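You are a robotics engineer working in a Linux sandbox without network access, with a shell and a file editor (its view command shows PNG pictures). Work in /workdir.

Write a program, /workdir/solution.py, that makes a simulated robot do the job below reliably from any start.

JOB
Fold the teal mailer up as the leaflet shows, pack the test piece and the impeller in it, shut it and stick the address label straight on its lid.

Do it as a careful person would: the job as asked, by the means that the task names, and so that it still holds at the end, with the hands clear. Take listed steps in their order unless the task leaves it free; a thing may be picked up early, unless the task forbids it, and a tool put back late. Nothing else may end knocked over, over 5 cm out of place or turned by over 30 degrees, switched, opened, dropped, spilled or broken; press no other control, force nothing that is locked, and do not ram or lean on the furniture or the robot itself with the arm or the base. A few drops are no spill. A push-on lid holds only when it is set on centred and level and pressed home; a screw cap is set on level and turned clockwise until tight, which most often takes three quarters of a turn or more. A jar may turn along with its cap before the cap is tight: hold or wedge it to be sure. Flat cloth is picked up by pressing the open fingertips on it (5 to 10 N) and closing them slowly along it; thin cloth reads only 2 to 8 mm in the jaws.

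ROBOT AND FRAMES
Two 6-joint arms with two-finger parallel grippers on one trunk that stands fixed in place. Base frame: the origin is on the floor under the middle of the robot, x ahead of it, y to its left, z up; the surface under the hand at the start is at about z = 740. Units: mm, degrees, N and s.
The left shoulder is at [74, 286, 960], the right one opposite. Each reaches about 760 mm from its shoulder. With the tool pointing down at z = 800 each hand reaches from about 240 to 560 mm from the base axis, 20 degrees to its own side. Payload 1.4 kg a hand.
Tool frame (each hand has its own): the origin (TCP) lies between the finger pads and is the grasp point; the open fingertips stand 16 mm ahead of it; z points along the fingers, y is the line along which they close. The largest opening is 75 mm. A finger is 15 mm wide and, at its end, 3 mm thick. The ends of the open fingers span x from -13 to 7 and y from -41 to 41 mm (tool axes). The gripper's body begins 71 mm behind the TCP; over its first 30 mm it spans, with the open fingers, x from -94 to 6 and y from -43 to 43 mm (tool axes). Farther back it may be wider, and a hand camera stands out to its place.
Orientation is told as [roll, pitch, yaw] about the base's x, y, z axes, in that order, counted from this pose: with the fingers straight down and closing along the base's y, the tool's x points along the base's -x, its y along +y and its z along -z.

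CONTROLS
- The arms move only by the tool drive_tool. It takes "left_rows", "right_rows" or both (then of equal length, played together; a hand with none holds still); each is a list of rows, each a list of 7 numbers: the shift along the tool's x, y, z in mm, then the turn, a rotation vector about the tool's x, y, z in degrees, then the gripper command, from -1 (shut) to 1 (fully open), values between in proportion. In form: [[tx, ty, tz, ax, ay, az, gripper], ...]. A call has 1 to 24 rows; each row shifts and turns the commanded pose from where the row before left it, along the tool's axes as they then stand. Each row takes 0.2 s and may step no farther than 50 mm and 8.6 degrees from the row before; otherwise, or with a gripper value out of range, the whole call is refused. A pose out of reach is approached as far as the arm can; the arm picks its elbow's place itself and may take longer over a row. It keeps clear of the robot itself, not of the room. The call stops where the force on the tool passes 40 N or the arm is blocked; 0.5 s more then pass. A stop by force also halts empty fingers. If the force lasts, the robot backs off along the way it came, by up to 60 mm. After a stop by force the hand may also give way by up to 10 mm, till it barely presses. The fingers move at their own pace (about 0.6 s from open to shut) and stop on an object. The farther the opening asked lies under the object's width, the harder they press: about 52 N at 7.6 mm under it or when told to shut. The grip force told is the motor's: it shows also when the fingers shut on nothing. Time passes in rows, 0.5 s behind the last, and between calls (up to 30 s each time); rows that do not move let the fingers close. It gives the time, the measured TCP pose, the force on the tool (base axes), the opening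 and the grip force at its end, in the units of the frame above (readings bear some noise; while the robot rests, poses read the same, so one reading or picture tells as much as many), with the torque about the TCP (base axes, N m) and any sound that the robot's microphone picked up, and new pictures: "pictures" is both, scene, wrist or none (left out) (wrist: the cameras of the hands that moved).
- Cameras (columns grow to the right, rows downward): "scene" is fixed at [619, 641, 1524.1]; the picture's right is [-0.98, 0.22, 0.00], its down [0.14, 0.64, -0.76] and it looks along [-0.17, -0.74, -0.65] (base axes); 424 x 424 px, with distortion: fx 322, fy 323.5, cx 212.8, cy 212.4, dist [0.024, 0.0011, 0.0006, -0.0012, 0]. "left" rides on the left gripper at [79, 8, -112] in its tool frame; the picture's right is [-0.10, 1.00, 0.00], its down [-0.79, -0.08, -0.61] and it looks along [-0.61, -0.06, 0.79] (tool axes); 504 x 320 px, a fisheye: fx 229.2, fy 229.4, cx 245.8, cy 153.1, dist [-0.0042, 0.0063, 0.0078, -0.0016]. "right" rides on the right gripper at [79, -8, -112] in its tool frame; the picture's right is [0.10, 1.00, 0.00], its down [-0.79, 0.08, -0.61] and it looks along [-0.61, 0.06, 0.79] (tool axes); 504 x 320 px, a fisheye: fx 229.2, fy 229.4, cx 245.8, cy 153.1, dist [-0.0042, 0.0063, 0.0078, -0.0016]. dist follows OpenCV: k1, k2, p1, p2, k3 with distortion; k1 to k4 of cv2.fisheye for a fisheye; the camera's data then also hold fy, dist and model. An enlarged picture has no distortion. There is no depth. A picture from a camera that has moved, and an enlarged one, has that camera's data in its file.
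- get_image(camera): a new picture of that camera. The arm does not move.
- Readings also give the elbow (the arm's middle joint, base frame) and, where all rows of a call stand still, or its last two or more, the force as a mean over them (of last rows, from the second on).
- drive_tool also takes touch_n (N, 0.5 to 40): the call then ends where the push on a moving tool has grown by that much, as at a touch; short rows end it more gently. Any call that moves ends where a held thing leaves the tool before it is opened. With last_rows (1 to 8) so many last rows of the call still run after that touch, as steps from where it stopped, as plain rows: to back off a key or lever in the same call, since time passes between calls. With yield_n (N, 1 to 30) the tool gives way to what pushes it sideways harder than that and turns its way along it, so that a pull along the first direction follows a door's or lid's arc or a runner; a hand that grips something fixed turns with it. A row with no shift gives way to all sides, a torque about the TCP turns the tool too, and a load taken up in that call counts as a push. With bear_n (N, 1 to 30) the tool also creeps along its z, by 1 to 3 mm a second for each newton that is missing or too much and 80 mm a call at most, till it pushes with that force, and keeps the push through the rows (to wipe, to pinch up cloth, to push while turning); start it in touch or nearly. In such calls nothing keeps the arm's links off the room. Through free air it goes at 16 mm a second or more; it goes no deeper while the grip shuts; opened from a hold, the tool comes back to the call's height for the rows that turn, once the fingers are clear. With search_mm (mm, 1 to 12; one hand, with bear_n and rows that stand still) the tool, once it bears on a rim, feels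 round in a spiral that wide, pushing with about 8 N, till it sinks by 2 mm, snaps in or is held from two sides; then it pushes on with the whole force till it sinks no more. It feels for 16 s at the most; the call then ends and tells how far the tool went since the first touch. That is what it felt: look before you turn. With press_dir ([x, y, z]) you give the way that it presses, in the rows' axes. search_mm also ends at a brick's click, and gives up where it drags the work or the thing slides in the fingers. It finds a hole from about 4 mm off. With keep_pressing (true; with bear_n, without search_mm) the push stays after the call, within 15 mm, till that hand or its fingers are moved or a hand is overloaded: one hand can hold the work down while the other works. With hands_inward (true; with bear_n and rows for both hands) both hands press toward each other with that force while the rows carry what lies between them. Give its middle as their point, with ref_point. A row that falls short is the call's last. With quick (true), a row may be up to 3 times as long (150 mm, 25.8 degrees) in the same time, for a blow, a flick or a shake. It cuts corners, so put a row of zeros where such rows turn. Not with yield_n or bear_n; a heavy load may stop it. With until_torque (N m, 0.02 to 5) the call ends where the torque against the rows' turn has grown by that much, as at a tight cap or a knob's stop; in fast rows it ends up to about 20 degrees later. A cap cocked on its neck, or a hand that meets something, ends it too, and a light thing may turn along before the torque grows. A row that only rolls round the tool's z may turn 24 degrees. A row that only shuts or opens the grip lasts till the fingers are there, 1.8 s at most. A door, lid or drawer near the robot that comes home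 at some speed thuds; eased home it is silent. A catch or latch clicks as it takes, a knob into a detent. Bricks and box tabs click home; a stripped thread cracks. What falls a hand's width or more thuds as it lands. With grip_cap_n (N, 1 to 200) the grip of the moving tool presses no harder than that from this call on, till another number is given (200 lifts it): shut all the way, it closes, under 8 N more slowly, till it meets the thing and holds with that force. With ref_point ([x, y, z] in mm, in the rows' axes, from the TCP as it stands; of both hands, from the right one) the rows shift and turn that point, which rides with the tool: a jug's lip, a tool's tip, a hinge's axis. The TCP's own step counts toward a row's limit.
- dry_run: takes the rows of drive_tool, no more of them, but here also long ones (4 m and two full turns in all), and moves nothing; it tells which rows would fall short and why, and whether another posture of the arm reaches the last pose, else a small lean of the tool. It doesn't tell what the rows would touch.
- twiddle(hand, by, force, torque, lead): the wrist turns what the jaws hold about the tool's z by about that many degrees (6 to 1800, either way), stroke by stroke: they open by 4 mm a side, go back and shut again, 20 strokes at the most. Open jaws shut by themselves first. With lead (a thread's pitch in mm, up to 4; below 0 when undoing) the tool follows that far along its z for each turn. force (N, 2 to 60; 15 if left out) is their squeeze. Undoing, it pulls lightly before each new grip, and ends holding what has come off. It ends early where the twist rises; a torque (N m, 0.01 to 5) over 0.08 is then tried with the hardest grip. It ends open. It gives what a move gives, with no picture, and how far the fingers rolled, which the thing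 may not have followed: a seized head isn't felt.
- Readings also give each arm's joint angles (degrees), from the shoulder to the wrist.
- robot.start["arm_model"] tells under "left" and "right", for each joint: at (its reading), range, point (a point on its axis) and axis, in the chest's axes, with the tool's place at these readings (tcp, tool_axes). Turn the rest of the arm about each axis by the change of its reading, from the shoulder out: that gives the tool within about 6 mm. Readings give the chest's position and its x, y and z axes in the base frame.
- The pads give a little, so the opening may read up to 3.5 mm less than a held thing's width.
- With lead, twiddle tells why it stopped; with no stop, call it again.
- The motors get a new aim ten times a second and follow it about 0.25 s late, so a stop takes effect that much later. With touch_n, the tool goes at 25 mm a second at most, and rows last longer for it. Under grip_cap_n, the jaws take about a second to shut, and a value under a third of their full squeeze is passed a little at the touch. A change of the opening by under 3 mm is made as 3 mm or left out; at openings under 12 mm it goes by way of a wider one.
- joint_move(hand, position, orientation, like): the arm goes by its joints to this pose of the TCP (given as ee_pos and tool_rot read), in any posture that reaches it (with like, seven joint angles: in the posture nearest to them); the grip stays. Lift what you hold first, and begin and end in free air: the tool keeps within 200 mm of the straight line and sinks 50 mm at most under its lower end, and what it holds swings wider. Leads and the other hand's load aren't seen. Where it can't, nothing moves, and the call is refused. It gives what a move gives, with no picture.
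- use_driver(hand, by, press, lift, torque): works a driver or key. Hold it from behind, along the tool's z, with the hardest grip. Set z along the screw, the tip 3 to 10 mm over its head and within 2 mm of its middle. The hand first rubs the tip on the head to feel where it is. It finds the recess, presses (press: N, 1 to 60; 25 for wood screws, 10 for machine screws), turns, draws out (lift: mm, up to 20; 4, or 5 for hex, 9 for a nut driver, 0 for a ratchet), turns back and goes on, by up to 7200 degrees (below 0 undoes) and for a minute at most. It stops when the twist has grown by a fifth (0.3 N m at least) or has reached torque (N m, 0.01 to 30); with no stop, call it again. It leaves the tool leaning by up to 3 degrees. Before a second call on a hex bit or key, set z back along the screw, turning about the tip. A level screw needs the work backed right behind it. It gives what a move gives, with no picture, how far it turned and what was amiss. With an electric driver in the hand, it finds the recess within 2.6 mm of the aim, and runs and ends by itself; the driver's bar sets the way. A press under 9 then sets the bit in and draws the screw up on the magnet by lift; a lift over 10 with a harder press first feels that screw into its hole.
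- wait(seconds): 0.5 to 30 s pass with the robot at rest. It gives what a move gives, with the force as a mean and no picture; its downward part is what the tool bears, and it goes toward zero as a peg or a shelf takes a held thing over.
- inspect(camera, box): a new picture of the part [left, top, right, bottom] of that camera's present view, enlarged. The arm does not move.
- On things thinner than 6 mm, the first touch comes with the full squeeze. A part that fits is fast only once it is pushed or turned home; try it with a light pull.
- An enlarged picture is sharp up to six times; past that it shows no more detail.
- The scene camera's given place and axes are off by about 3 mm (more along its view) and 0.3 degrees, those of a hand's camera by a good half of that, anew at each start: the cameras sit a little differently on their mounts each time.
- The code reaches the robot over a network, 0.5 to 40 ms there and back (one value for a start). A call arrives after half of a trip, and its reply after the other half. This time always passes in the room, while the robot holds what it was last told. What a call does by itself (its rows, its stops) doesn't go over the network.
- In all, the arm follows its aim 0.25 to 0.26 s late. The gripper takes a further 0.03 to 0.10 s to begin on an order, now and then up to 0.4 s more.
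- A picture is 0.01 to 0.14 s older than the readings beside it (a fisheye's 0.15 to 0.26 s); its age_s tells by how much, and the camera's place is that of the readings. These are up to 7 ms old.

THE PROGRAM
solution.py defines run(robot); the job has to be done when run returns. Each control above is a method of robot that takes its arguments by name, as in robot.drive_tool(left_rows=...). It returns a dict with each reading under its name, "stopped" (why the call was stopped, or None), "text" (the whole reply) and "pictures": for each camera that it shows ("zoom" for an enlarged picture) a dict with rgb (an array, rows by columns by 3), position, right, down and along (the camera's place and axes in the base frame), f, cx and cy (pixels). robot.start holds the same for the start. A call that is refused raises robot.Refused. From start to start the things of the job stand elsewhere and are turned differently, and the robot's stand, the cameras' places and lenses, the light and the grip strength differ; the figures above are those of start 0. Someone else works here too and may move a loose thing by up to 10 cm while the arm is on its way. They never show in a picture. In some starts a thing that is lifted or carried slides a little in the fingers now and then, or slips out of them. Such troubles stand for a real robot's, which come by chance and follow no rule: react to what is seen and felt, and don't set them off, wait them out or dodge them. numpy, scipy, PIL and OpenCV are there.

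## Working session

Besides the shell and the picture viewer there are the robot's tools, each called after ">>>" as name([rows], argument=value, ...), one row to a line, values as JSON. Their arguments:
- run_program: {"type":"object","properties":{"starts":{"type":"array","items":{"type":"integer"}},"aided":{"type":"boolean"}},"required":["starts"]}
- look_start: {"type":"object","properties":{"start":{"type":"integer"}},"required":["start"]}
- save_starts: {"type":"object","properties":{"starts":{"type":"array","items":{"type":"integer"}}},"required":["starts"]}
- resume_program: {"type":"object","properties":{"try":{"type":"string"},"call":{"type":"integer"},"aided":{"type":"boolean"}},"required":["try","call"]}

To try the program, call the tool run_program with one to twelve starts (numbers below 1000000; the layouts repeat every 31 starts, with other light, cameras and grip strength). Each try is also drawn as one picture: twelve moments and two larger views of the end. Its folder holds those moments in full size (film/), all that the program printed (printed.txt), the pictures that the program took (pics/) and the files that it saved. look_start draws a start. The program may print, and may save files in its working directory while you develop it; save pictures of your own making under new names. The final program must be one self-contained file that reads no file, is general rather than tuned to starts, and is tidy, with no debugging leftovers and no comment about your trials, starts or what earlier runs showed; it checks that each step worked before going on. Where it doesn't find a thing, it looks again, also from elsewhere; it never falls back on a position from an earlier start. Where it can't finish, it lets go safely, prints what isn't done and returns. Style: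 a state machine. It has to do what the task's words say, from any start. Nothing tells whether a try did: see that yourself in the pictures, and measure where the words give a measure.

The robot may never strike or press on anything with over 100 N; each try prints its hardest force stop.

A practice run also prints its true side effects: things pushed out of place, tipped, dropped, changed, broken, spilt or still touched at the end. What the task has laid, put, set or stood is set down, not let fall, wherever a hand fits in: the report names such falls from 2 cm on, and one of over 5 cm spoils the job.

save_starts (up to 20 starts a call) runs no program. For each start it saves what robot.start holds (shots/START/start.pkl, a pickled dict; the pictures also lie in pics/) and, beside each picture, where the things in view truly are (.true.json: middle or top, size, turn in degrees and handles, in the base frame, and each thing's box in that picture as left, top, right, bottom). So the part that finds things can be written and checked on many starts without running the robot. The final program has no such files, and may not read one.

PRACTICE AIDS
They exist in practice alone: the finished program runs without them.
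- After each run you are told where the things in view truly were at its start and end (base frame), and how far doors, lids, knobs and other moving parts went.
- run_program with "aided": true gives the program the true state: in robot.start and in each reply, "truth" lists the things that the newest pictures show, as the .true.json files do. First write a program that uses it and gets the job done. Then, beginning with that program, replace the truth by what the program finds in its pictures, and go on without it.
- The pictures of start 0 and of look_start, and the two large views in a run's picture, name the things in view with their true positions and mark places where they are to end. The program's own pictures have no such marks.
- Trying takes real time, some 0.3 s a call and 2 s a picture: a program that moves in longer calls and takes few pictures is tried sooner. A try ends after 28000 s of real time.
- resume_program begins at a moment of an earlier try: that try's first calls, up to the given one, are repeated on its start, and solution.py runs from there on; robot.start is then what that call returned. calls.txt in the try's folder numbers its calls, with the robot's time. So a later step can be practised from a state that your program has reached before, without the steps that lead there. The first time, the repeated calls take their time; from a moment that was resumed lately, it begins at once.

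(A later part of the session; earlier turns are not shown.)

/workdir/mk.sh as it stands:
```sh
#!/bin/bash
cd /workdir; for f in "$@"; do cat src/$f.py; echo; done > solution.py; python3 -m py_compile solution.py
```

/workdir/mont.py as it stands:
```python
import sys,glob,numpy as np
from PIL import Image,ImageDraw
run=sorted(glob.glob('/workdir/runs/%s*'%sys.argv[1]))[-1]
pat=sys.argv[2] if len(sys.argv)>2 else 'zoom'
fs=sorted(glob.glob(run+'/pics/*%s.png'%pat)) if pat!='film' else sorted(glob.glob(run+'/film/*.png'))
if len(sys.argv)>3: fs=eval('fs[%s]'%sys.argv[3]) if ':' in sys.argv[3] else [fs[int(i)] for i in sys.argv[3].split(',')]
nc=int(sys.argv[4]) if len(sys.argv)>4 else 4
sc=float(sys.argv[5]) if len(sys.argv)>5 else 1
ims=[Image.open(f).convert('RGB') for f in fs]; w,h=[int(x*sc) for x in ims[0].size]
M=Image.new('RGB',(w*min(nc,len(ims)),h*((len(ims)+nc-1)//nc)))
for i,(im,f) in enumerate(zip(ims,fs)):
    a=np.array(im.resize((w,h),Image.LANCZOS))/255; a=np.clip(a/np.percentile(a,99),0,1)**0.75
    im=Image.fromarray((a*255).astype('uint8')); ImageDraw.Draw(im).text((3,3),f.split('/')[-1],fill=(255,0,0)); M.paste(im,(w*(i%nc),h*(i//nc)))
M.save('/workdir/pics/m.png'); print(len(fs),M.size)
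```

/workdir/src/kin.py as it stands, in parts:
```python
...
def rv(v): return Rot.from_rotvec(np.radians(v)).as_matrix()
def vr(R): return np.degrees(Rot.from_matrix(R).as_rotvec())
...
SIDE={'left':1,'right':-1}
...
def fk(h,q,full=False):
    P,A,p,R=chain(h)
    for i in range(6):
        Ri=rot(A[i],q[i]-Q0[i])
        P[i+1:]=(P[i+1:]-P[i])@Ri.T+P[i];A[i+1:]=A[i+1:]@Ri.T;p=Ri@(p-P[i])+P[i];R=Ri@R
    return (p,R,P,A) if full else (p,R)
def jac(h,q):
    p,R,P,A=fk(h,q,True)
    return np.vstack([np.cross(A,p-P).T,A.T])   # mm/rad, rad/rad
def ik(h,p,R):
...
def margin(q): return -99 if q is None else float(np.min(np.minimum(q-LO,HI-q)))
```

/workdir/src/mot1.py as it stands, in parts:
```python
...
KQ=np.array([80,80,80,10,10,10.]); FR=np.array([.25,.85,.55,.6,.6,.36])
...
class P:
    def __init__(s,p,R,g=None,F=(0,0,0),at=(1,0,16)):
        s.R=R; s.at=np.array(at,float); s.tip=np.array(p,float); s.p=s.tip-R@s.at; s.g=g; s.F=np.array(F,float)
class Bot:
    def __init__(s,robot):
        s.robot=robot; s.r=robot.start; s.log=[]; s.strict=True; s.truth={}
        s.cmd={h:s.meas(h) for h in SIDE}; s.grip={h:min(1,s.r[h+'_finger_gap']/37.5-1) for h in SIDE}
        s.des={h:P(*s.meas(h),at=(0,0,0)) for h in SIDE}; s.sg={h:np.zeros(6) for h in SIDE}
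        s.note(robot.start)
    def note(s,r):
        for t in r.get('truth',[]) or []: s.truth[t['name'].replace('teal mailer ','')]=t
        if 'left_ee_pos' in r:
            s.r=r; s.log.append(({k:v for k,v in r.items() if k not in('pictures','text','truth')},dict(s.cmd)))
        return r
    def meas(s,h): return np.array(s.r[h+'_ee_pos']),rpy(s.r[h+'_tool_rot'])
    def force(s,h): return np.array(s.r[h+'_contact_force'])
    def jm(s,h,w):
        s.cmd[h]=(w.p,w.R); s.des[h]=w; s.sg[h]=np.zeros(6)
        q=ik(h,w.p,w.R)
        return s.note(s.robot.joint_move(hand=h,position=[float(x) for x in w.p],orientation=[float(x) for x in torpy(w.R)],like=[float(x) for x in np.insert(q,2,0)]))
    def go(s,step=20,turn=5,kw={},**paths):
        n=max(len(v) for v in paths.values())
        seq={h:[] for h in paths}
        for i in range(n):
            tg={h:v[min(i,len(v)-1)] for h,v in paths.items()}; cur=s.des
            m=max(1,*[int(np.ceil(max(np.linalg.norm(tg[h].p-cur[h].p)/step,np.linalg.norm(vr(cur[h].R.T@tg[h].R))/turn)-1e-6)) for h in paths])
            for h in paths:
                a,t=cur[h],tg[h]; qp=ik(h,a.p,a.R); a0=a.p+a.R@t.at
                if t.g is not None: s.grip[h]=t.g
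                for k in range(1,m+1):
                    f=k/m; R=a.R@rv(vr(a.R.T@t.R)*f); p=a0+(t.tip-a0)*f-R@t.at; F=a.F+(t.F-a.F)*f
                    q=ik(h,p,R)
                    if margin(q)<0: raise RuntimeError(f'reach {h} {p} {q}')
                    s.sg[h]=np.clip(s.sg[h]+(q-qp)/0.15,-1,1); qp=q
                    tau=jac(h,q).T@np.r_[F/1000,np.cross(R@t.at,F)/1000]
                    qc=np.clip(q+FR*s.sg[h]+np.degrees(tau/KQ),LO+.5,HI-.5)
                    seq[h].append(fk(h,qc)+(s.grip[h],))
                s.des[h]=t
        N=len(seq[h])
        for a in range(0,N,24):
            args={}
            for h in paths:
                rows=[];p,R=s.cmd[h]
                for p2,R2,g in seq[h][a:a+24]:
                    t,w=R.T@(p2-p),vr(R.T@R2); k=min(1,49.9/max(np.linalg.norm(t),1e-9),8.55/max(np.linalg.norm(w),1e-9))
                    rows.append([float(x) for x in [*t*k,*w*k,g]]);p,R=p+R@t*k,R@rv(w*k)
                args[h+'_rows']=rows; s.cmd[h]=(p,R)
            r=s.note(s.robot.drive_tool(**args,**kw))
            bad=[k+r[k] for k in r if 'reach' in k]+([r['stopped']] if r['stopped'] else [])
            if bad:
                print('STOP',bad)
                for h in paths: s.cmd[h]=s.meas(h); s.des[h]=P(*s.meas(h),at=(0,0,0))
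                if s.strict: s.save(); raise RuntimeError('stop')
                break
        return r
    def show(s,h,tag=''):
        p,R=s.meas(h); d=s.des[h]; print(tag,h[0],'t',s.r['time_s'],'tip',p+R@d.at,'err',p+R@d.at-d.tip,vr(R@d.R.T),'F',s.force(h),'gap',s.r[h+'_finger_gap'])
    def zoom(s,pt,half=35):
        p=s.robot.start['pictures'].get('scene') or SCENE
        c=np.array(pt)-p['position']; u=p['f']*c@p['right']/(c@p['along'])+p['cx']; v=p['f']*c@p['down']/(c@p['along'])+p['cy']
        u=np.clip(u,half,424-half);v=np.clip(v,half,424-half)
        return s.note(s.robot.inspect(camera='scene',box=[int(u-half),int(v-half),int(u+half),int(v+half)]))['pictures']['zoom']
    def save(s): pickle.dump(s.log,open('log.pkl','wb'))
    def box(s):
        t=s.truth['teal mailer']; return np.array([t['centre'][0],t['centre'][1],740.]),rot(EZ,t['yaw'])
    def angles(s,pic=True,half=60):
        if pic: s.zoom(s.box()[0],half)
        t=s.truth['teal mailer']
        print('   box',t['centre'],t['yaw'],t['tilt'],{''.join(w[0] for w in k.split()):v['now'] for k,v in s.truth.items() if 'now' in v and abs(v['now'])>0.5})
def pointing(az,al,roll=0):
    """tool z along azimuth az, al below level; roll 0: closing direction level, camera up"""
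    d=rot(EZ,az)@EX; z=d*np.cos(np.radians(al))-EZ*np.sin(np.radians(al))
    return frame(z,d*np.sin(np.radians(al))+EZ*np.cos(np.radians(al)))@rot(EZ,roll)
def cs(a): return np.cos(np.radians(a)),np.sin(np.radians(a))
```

```bash
cd /workdir; cat > cal3.py <<'E'
exec(open('src/kin.py').read())
import pickle
from scipy.optimize import least_squares
np.set_printoptions(precision=2,suppress=True,linewidth=220)
res=pickle.load(open('cal1.pkl','rb'))
SIG=np.array([.5,.7,.7,3,2,2, 15,5,5,.6,1,.4, 1.5,1.5,2,.15,.15,.15]); PLAY=np.array([.15,.05,0,.03,.05,.03])
def model(h,q,x):
    p,R=fk(h,q+x[:6]); b=np.array([60,300*SIDE[h],900.]); Rb=rv(x[9:12]); p=Rb@(p-b)+b+x[6:9]; R=Rb@R
    return p+R@x[12:15],R@rv(x[15:18])
C={}
for (s,h),D in res.items():
    D=[d for d in D if d[4]>80 and d[5]<.2]
    def f(v):
        r=[]
        for d in D:
            p,R=model(h,d[0]-PLAY*np.sign(d[3]),v); r+=[*(p-d[1]),*(vr(R@d[2].T)*4)]
        return np.r_[r,v/SIG*.6]
    v=least_squares(f,np.zeros(18),max_nfev=15).x; r=f(v)[:-18].reshape(-1,6)
    print(s,h[0],np.sqrt((r[:,:3]**2).sum(1).mean()).round(2),v); C.setdefault(s,{})[h]=v.round(3).tolist()
open('src/cache.py','w').write('CAL=%r\n'%C)
E
python3 cal3.py
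python3 - <<'E'
s=open('/workdir/src/mot1.py').read()
s=s.replace("class Bot:","""PLAY=np.array([.15,.05,0,.03,.05,.03])
def tfk(h,q,x):
    p,R=fk(h,q+x[:6]); b=np.array([60,300*SIDE[h],900.]); Rb=rv(x[9:12]); return Rb@(p-b)+b+x[6:9],Rb@R
def tik(h,p,R,x):
    b=np.array([60,300*SIDE[h],900.]); Rb=rv(x[9:12]); q=ik(h,Rb.T@(p-b-x[6:9])+b,Rb.T@R)
    return None if q is None else q-x[:6]
class Bot:""")
s=s.replace("def __init__(s,robot):\n","def __init__(s,robot,cal):\n        s.x={h:np.array(cal[h]) for h in SIDE}\n")
s=s.replace("s.des={h:P(*s.meas(h),at=(0,0,0)) for h in SIDE}; s.sg={h:np.zeros(6) for h in SIDE}","s.sg={h:np.zeros(6) for h in SIDE}; s.des={h:P(*s.true(h),at=(0,0,0)) for h in SIDE}")
s=s.replace("    def force(s,h)","    def true(s,h): return tfk(h,ik(h,*s.meas(h))-PLAY*s.sg[h],s.x[h])\n    def force(s,h)")
s=s.replace("""        s.cmd[h]=(w.p,w.R); s.des[h]=w; s.sg[h]=np.zeros(6)
        q=ik(h,w.p,w.R)
""","""        q=tik(h,w.p,w.R,s.x[h]); s.cmd[h]=fk(h,q); s.des[h]=w; s.sg[h]=np.zeros(6); w=P(*fk(h,q),at=(0,0,0))
""")
s=s.replace("qp=ik(h,a.p,a.R)","qp=tik(h,a.p,a.R,s.x[h])").replace("q=ik(h,p,R)\n                    if margin","q=tik(h,p,R,s.x[h])\n                    if margin")
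s=s.replace("q+FR*s.sg[h]","q+(FR+PLAY)*s.sg[h]").replace("s.des[h]=P(*s.meas(h),at=(0,0,0))","s.des[h]=P(*s.true(h),at=(0,0,0))")
s=s.replace("p,R=s.meas(h); d=s.des[h]; print(tag,h[0],'t',s.r['time_s'],'tip',p+R@d.at,'err',p+R@d.at-d.tip,vr(R@d.R.T),'F',s.force(h),'gap',s.r[h+'_finger_gap'])",
"p,R=s.true(h); d=s.des[h]; c,M=s.box(); q=ik(h,*s.meas(h)); J=jac(h,q); Jt=(J[:3]+np.cross(J[3:].T,R@d.at).T)/1000; e=ik(h,*s.cmd[h])-q-FR*s.sg[h]; W=1/(KQ*np.radians(FR))\n        F=np.linalg.lstsq(Jt.T*W[:,None],KQ*np.radians(e)*W,rcond=None)[0]\n        print(tag,h[0],'tip',M.T@(p+R@d.at-c),'err',M.T@(p+R@d.at-d.tip),'push',M.T@F,'gap',s.r[h+'_finger_gap'])")
s=s.replace("        if pic: s.zoom(s.box()[0],half)\n","        if pic in SIDE: s.note(s.robot.get_image(camera=pic))\n        elif pic: s.zoom(s.box()[0],half)\n")
open('/workdir/src/mot2.py','w').write(s)
E
cat > src/e2.py <<'E'
def run(robot):
    b=Bot(robot,CAL[22]); c,M=b.box(); yaw=b.truth['teal mailer']['yaw']
    W=lambda *a: c+M@np.array(a,float)
    RL=pointing(80,65,180); H=(50,40)
    b.jm('right',P(W(*H,80),RL))
    b.go(right=[P(W(*H,40),RL,-1),P(W(*H,15),RL)]); b.show('right')
    b.go(right=[P(W(*H,3),RL),P(W(*H,3),RL,F=(0,0,-12))]); b.show('right')
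    h='left'; X=-30; d=M@[0,1,0]
    R=pointing(yaw+90,65,-90)
    if margin(ik(h,P(W(X,-135,0),R).p,R))<0: R=pointing(yaw+90,65,90)
    b.jm(h,P(W(X,-135,70),R))
    b.go(left=[P(W(X,-135,40),R,-1),P(W(X,-127,8),R)]); b.show(h)
    b.go(left=[P(W(X,-125,0),R),P(W(X,-125,0),R,F=(0,0,-1))],step=3); b.show(h)
    b.go(left=[P(W(X,-123,0),R,F=(0,0,-1)),P(W(X,-123,0),R,F=3*d+[0,0,-1])],step=3); b.show(h); b.angles(h)
    for a in (5,10,20,30):
        co,si=cs(a); b.go(left=[P(W(X,-58.5-64*co,64*si),R,F=M@[0,3*co+.5*si,-3*si+.5*co])],step=2); b.show(h,a); b.angles(h)
    b.go(left=[P(W(X,-135,20),R)],step=10); b.show(h,'off'); b.angles(h)
    b.save()
E
./mk.sh kin mot2 cache e2
```

```text
22 l 0.79 [ 0.15  0.86  0.33  2.08  1.    3.28 10.92  2.36 -0.79  0.65 -1.19 -0.09  0.11  1.39  0.11 -0.18 -0.08 -0.03]
22 r 1.09 [-0.14  0.61 -0.1   6.08 -1.61 -0.52 23.44 -3.18 -5.72 -0.66 -0.75 -0.09 -0.61 -0.81 -4.05 -0.12 -0.21  0.  ]
25 l 0.86 [ 0.03  0.66 -0.1  -0.15  0.59  2.85 -1.62  1.72  1.96  0.44 -0.47 -0.02 -0.07  0.96 -3.71  0.2  -0.16 -0.02]
25 r 1.0 [ 0.31  0.41  0.03 -2.06  1.73 -1.97 -7.24  2.04  1.5  -0.22 -0.38  0.2  -0.05 -0.47 -2.91 -0.03 -0.1  -0.01]
8 l 0.76 [-0.12  0.6   0.   -1.   -1.35  0.87 -2.71  3.87  1.09  0.52 -0.56  0.08  0.79  1.93 -1.89  0.11 -0.01 -0.02]
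8 r 1.04 [ -0.21   0.42  -0.36  -2.23  -0.31  -2.66 -11.82   3.96   1.3   -0.63  -0.39  -0.14   1.12   0.94  -2.98  -0.02  -0.2   -0.02]
```

>>> run_program(starts=[22], aided=true)

```text
start 22: the program ran to its end; ended at 16 s after 18 calls; force stops 0; side effects: sp box is still touched; picture: runs/015_start22/film.png
truly, at the start (base frame, mm): teal mailer middle [433.0, -12.0, 741.0], turned -180.0 degrees; test piece middle [264.0, 212.0, 749.0], turned 80.0 degrees; teal mailer inside top [433.0, -16.0, 743.0], turned -180.0 degrees; impeller middle [492.0, 318.0, 749.0], turned -51.0 degrees; address label middle [363.0, -390.0, 815.0], turned -90.0 degrees; teal mailer right lid wing middle [328.0, -187.0, 741.0], turned to 0.0 degrees (shut 90.0, open 0.0); teal mailer lid middle [433.0, -187.0, 741.0], turned to -0.0 degrees (shut 90.0, open 0.0); teal mailer right back ear middle [318.0, -99.0, 741.0], turned to 0.0 degrees (shut 90.0, open 0.0); teal mailer back wall middle [433.0, -100.0, 741.0], turned to -0.0 degrees (shut 90.0, open 0.0); teal mailer tuck flap middle [433.0, -269.0, 741.0], turned to -0.0 degrees (shut 90.0, open 0.0); teal mailer right outer wall middle [308.0, -12.0, 741.0], turned to -0.0 degrees (shut 90.0, open 0.0); teal mailer left lid wing middle [538.0, -187.0, 741.0], turned to 0.0 degrees (shut 90.0, open 0.0); teal mailer right front ear middle [318.0, 74.0, 741.0], turned to -0.0 degrees (shut 90.0, open 0.0); label feeder middle [401.0, -390.0, 777.0], turned -90.0 degrees; teal mailer right wall top middle [273.0, -12.0, 741.0], turned to 0.0 degrees (shut 90.0, open 0.0); teal mailer right inner wall middle [239.0, -12.0, 741.0], turned to 0.0 degrees (shut 90.0, open 0.0)
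truly, at the end (base frame, mm): teal mailer middle [433.0, -13.0, 742.0], turned 180.0 degrees; test piece middle [264.0, 212.0, 749.0], turned 80.0 degrees; teal mailer inside top [433.0, -17.0, 743.0], turned 180.0 degrees; impeller middle [492.0, 318.0, 749.0], turned -51.0 degrees; address label middle [363.0, -390.0, 815.0], turned -90.0 degrees; teal mailer back wall middle [433.0, -101.0, 741.0], turned to 0.0 degrees (shut 90.0, open 0.0); teal mailer front wall middle [434.0, 75.0, 742.0], turned to -0.0 degrees (shut 90.0, open 0.0); teal mailer right back ear middle [318.0, -99.0, 742.0], turned to 0.0 degrees (shut 90.0, open 0.0); teal mailer right outer wall middle [308.0, -12.0, 742.0], turned to 0.0 degrees (shut 90.0, open 0.0); teal mailer left front ear middle [549.0, 73.0, 742.0], turned to -0.0 degrees (shut 90.0, open 0.0); teal mailer right wall top middle [273.0, -12.0, 742.0], turned to -0.0 degrees (shut 90.0, open 0.0); teal mailer right lid wing middle [327.0, -187.0, 742.0], turned to 0.0 degrees (shut 90.0, open 0.0); teal mailer lid middle [432.0, -187.0, 742.0], turned to -0.0 degrees (shut 90.0, open 0.0); teal mailer right inner wall middle [239.0, -12.0, 742.0], turned to -0.0 degrees (shut 90.0, open 0.0); teal mailer right front ear middle [319.0, 75.0, 742.0], turned to 0.0 degrees (shut 90.0, open 0.0); teal mailer left outer wall middle [558.0, -14.0, 742.0], turned to 0.0 degrees (shut 90.0, open 0.0)
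truly, parts that move: teal mailer right lid wing turns from 90 (shut) to 0 (open) degrees: 0 at the start, 0 to 0 on the way, 0 at the end; teal mailer lid turns from 90 (shut) to 0 (open) degrees: -0 at the start, -0 to -0 on the way, -0 at the end; teal mailer right back ear turns from 90 (shut) to 0 (open) degrees: 0 at the start, 0 to 0 on the way, 0 at the end; teal mailer back wall turns from 90 (shut) to 0 (open) degrees: -0 at the start, -0 to -0 on the way, 0 at the end; teal mailer tuck flap turns from 90 (shut) to 0 (open) degrees: -0 at the start, -0 to -0 on the way, -0 at the end; teal mailer right outer wall turns from 90 (shut) to 0 (open) degrees: -0 at the start, -0 to -0 on the way, 0 at the end; teal mailer left lid wing turns from 90 (shut) to 0 (open) degrees: 0 at the start, 0 to 0 on the way, 0 at the end; teal mailer right front ear turns from 90 (shut) to 0 (open) degrees: -0 at the start, -0 to -0 on the way, 0 at the end
 r tip [50.3 42.5 13.9] err [ 0.3  2.5 -1.1] push [ 0.1 -0.2  0.4] gap 0.0
 r tip [54.5 43.7  1. ] err [ 4.5  3.7 -2. ] push [-0.2 -0.1 -8.8] gap 0.0
 l tip [ -28.8 -127.9    7.8] err [ 1.2 -0.9 -0.2] push [-0.2  0.1  0.3] gap 0.0
 l tip [ -29.2 -126.8    0.6] err [ 0.8 -1.8  0.6] push [-0.2  0.5 -1.3] gap 0.0
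 l tip [ -30.3 -120.5    1.4] err [-0.3  3.5  1.4] push [-0.   2.2 -0.7] gap 0.0
   box [433.0, -13.0, 742.0] 180.0 0 {}
5 l tip [ -28.7 -114.3    6.9] err [1.3 8.9 1.3] push [-0.4  0.9  1.6] gap 0.0
   box [433.0, -13.0, 742.0] 180.0 0 {}
10 l tip [ -30.6 -112.3   12.7] err [-0.6 10.2  1.5] push [0.  0.4 1.8] gap 0.0
   box [433.0, -13.0, 742.0] 180.0 0 {}
20 l tip [ -30.9 -110.    21. ] err [-0.9  9.7 -0.9] push [0.2 0.4 1.3] gap 0.0
   box [433.0, -13.0, 742.0] 180.0 0 {}
30 l tip [ -28.  -105.9   28.7] err [ 2.   9.  -3.3] push [0.  0.1 1.4] gap 0.0
   box [433.0, -13.0, 742.0] 180.0 0 {}
off l tip [ -30.5 -135.3   18.6] err [-0.5  0.7 -1.4] push [ 0.5 -0.1 -0.7] gap 0.0
   box [433.0, -13.0, 742.0] 180.0 0 {}
```

```bash
cd /workdir; python3 mont.py 015 left 1: 3 1
```

```text
6 (1512, 640)
```

View /workdir/pics/m.png

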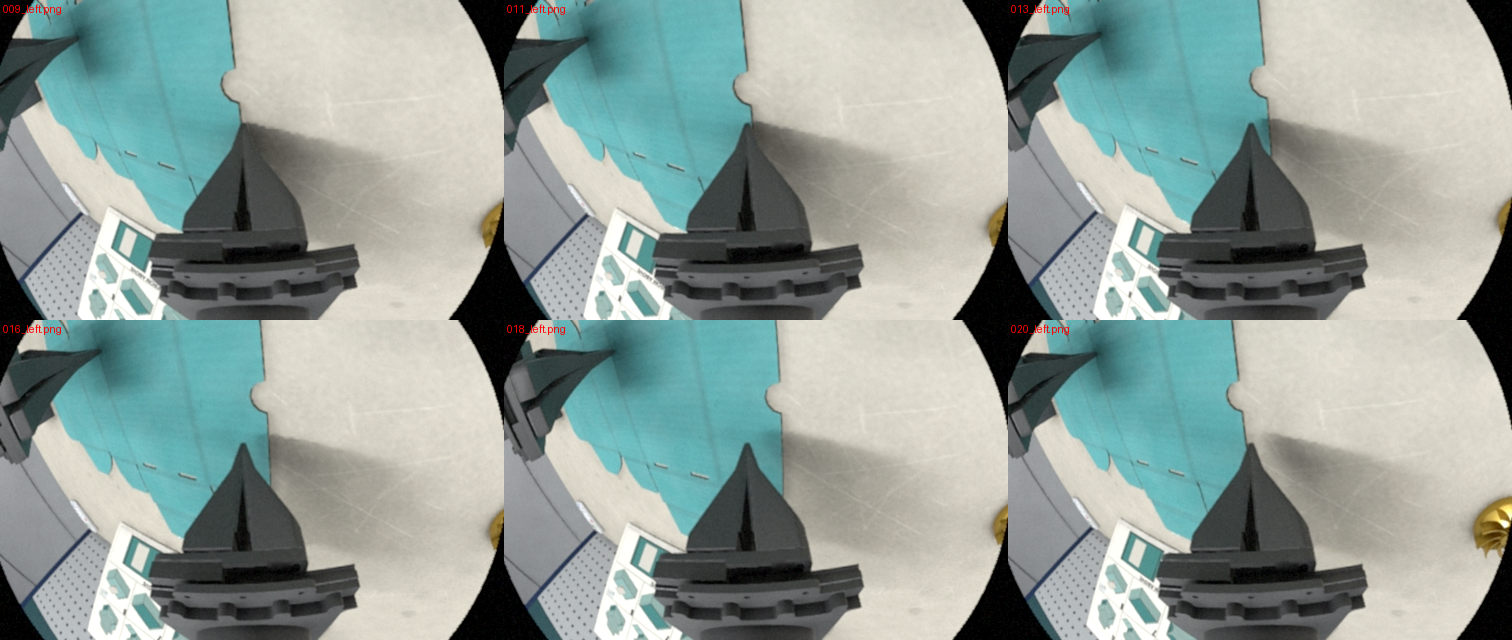

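```bash
cd /workdir && ls && ls src && cat src/kin.py && cat src/mot2.py && cat src/e2.py
```

```text
__pycache__
cal1.pkl
cal1.py
cal2.py
cal3.py
geo.py
id.py
mk.sh
mont.py
outl.py
pics
rect.py
runs
shots
solution.py
src
start0
tab.py
cache.py
e1.py
e2.py
e3.py
kin.py
mot0.py
mot1.py
mot2.py
vis0.py
import numpy as np
from scipy.spatial.transform import Rotation as Rot
DOWN=np.diag([-1.,1,-1])
EX,EY,EZ=np.eye(3)
def rv(v): return Rot.from_rotvec(np.radians(v)).as_matrix()
def vr(R): return np.degrees(Rot.from_matrix(R).as_rotvec())
def rpy(a): return Rot.from_euler('xyz',a,degrees=True).as_matrix()@DOWN
def torpy(R): return Rot.from_matrix(R@DOWN).as_euler('xyz',degrees=True)
def unit(v): v=np.asarray(v,float); return v/np.linalg.norm(v)
SIDE={'left':1,'right':-1}
LO=np.array([-148,-88,2,-88,2,-118.]); HI=np.array([173,118,175,88,178,118.])
Q0=np.array([0,0,90,0,90,0.])
def chain(h):
    s=SIDE[h]
    P=np.array([[60,300*s,919.1],[80,300*s,960],[80,300*s,1224],[325,300*s,1284],[399,300*s,1284],[434.3,300*s,1284]],float)
    A=np.array([[0,0,-s],[0,1,0],[0,1,0],[0,1,0],[0,0,s],[-s,0,0]],float)
    return P,A,np.array([565.3,300*s,1240]),np.array([[0,0,1],[0,1,0],[-1,0,0.]])
def rot(a,deg):
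    t=np.radians(deg); K=np.array([[0,-a[2],a[1]],[a[2],0,-a[0]],[-a[1],a[0],0]])
    return np.eye(3)+np.sin(t)*K+(1-np.cos(t))*K@K
def fk(h,q,full=False):
    P,A,p,R=chain(h)
    for i in range(6):
        Ri=rot(A[i],q[i]-Q0[i])
        P[i+1:]=(P[i+1:]-P[i])@Ri.T+P[i];A[i+1:]=A[i+1:]@Ri.T;p=Ri@(p-P[i])+P[i];R=Ri@R
    return (p,R,P,A) if full else (p,R)
def jac(h,q):
    p,R,P,A=fk(h,q,True)
    return np.vstack([np.cross(A,p-P).T,A.T])   # mm/rad, rad/rad
def ik(h,p,R):
    s=SIDE[h]
    W=p-44*R[:,0]*1-166.3*R[:,2]
    d=W[:2]-[60,300*s]; az=np.arctan2(d[1],d[0]); r=np.hypot(*d)-20; z=W[2]-960
    Rl=rot(EZ,-np.degrees(az))@R
    t=Rl[:,2]
    yaw=np.degrees(np.arcsin(np.clip(t[1],-1,1))); pitch=np.degrees(np.arctan2(-t[2],t[0]))
    if pitch<-90: pitch+=360
    R5=rot(EY,pitch)@rot(EZ,yaw)
    x=R5.T@Rl[:,0]
    roll=np.degrees(np.arctan2(x[1],-x[2]))
    r-=74*np.cos(np.radians(pitch)); z+=74*np.sin(np.radians(pitch))
    L1,L2=264,np.hypot(245,60); D=np.hypot(r,z)
    c=(D*D-L1*L1-L2*L2)/(2*L1*L2)
    if abs(c)>1: return None
    e=np.arccos(c)
    q2=np.degrees(np.arctan2(r,z)-np.arctan2(L2*np.sin(e),L1+L2*np.cos(e)))
    q3=np.degrees(e+np.arctan2(60,245))
    return np.array([-s*np.degrees(az),q2,q3,pitch-q2-(q3-90),90+s*yaw,-s*roll])
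def margin(q): return -99 if q is None else float(np.min(np.minimum(q-LO,HI-q)))
import json,pickle,time
from PIL import Image
np.set_printoptions(precision=1,suppress=True,linewidth=200)
KQ=np.array([80,80,80,10,10,10.]); FR=np.array([.25,.85,.55,.6,.6,.36])
def frame(z,x):
    z=unit(z); x=np.asarray(x,float); x=unit(x-z*(x@z)); return np.stack([x,np.cross(z,x),z],1)
class P:
    def __init__(s,p,R,g=None,F=(0,0,0),at=(1,0,16)):
        s.R=R; s.at=np.array(at,float); s.tip=np.array(p,float); s.p=s.tip-R@s.at; s.g=g; s.F=np.array(F,float)
PLAY=np.array([.15,.05,0,.03,.05,.03])
def tfk(h,q,x):
    p,R=fk(h,q+x[:6]); b=np.array([60,300*SIDE[h],900.]); Rb=rv(x[9:12]); return Rb@(p-b)+b+x[6:9],Rb@R
def tik(h,p,R,x):
    b=np.array([60,300*SIDE[h],900.]); Rb=rv(x[9:12]); q=ik(h,Rb.T@(p-b-x[6:9])+b,Rb.T@R)
    return None if q is None else q-x[:6]
class Bot:
    def __init__(s,robot,cal):
        s.x={h:np.array(cal[h]) for h in SIDE}
        s.robot=robot; s.r=robot.start; s.log=[]; s.strict=True; s.truth={}
        s.cmd={h:s.meas(h) for h in SIDE}; s.grip={h:min(1,s.r[h+'_finger_gap']/37.5-1) for h in SIDE}
        s.sg={h:np.zeros(6) for h in SIDE}; s.des={h:P(*s.true(h),at=(0,0,0)) for h in SIDE}
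        s.note(robot.start)
    def note(s,r):
        for t in r.get('truth',[]) or []: s.truth[t['name'].replace('teal mailer ','')]=t
        if 'left_ee_pos' in r:
            s.r=r; s.log.append(({k:v for k,v in r.items() if k not in('pictures','text','truth')},dict(s.cmd)))
        return r
    def meas(s,h): return np.array(s.r[h+'_ee_pos']),rpy(s.r[h+'_tool_rot'])
    def true(s,h): return tfk(h,ik(h,*s.meas(h))-PLAY*s.sg[h],s.x[h])
    def force(s,h): return np.array(s.r[h+'_contact_force'])
    def jm(s,h,w):
        q=tik(h,w.p,w.R,s.x[h]); s.cmd[h]=fk(h,q); s.des[h]=w; s.sg[h]=np.zeros(6); w=P(*fk(h,q),at=(0,0,0))
        return s.note(s.robot.joint_move(hand=h,position=[float(x) for x in w.p],orientation=[float(x) for x in torpy(w.R)],like=[float(x) for x in np.insert(q,2,0)]))
    def go(s,step=20,turn=5,kw={},**paths):
        n=max(len(v) for v in paths.values())
        seq={h:[] for h in paths}
        for i in range(n):
            tg={h:v[min(i,len(v)-1)] for h,v in paths.items()}; cur=s.des
            m=max(1,*[int(np.ceil(max(np.linalg.norm(tg[h].p-cur[h].p)/step,np.linalg.norm(vr(cur[h].R.T@tg[h].R))/turn)-1e-6)) for h in paths])
            for h in paths:
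                a,t=cur[h],tg[h]; qp=tik(h,a.p,a.R,s.x[h]); a0=a.p+a.R@t.at
                if t.g is not None: s.grip[h]=t.g
                for k in range(1,m+1):
                    f=k/m; R=a.R@rv(vr(a.R.T@t.R)*f); p=a0+(t.tip-a0)*f-R@t.at; F=a.F+(t.F-a.F)*f
                    q=tik(h,p,R,s.x[h])
                    if margin(q)<0: raise RuntimeError(f'reach {h} {p} {q}')
                    s.sg[h]=np.clip(s.sg[h]+(q-qp)/0.15,-1,1); qp=q
                    tau=jac(h,q).T@np.r_[F/1000,np.cross(R@t.at,F)/1000]
                    qc=np.clip(q+(FR+PLAY)*s.sg[h]+np.degrees(tau/KQ),LO+.5,HI-.5)
                    seq[h].append(fk(h,qc)+(s.grip[h],))
                s.des[h]=t
        N=len(seq[h])
        for a in range(0,N,24):
            args={}
            for h in paths:
                rows=[];p,R=s.cmd[h]
                for p2,R2,g in seq[h][a:a+24]:
                    t,w=R.T@(p2-p),vr(R.T@R2); k=min(1,49.9/max(np.linalg.norm(t),1e-9),8.55/max(np.linalg.norm(w),1e-9))
                    rows.append([float(x) for x in [*t*k,*w*k,g]]);p,R=p+R@t*k,R@rv(w*k)
                args[h+'_rows']=rows; s.cmd[h]=(p,R)
            r=s.note(s.robot.drive_tool(**args,**kw))
            bad=[k+r[k] for k in r if 'reach' in k]+([r['stopped']] if r['stopped'] else [])
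            if bad:
                print('STOP',bad)
                for h in paths: s.cmd[h]=s.meas(h); s.des[h]=P(*s.true(h),at=(0,0,0))
                if s.strict: s.save(); raise RuntimeError('stop')
                break
        return r
    def show(s,h,tag=''):
        p,R=s.true(h); d=s.des[h]; c,M=s.box(); q=ik(h,*s.meas(h)); J=jac(h,q); Jt=(J[:3]+np.cross(J[3:].T,R@d.at).T)/1000; e=ik(h,*s.cmd[h])-q-FR*s.sg[h]; W=1/(KQ*np.radians(FR))
        F=np.linalg.lstsq(Jt.T*W[:,None],KQ*np.radians(e)*W,rcond=None)[0]
        print(tag,h[0],'tip',M.T@(p+R@d.at-c),'err',M.T@(p+R@d.at-d.tip),'push',M.T@F,'gap',s.r[h+'_finger_gap'])
    def zoom(s,pt,half=35):
        p=s.robot.start['pictures'].get('scene') or SCENE
        c=np.array(pt)-p['position']; u=p['f']*c@p['right']/(c@p['along'])+p['cx']; v=p['f']*c@p['down']/(c@p['along'])+p['cy']
        u=np.clip(u,half,424-half);v=np.clip(v,half,424-half)
        return s.note(s.robot.inspect(camera='scene',box=[int(u-half),int(v-half),int(u+half),int(v+half)]))['pictures']['zoom']
    def save(s): pickle.dump(s.log,open('log.pkl','wb'))
    def box(s):
        t=s.truth['teal mailer']; return np.array([t['centre'][0],t['centre'][1],740.]),rot(EZ,t['yaw'])
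    def angles(s,pic=True,half=60):
        if pic in SIDE: s.note(s.robot.get_image(camera=pic))
        elif pic: s.zoom(s.box()[0],half)
        t=s.truth['teal mailer']
        print('   box',t['centre'],t['yaw'],t['tilt'],{''.join(w[0] for w in k.split()):v['now'] for k,v in s.truth.items() if 'now' in v and abs(v['now'])>0.5})
def pointing(az,al,roll=0):
    """tool z along azimuth az, al below level; roll 0: closing direction level, camera up"""
    d=rot(EZ,az)@EX; z=d*np.cos(np.radians(al))-EZ*np.sin(np.radians(al))
    return frame(z,d*np.sin(np.radians(al))+EZ*np.cos(np.radians(al)))@rot(EZ,roll)
def cs(a): return np.cos(np.radians(a)),np.sin(np.radians(a))
def run(robot):
    b=Bot(robot,CAL[22]); c,M=b.box(); yaw=b.truth['teal mailer']['yaw']
    W=lambda *a: c+M@np.array(a,float)
    RL=pointing(80,65,180); H=(50,40)
    b.jm('right',P(W(*H,80),RL))
    b.go(right=[P(W(*H,40),RL,-1),P(W(*H,15),RL)]); b.show('right')
    b.go(right=[P(W(*H,3),RL),P(W(*H,3),RL,F=(0,0,-12))]); b.show('right')
    h='left'; X=-30; d=M@[0,1,0]
    R=pointing(yaw+90,65,-90)
    if margin(ik(h,P(W(X,-135,0),R).p,R))<0: R=pointing(yaw+90,65,90)
    b.jm(h,P(W(X,-135,70),R))
    b.go(left=[P(W(X,-135,40),R,-1),P(W(X,-127,8),R)]); b.show(h)
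    b.go(left=[P(W(X,-125,0),R),P(W(X,-125,0),R,F=(0,0,-1))],step=3); b.show(h)
    b.go(left=[P(W(X,-123,0),R,F=(0,0,-1)),P(W(X,-123,0),R,F=3*d+[0,0,-1])],step=3); b.show(h); b.angles(h)
    for a in (5,10,20,30):
        co,si=cs(a); b.go(left=[P(W(X,-58.5-64*co,64*si),R,F=M@[0,3*co+.5*si,-3*si+.5*co])],step=2); b.show(h,a); b.angles(h)
    b.go(left=[P(W(X,-135,20),R)],step=10); b.show(h,'off'); b.angles(h)
    b.save()
```

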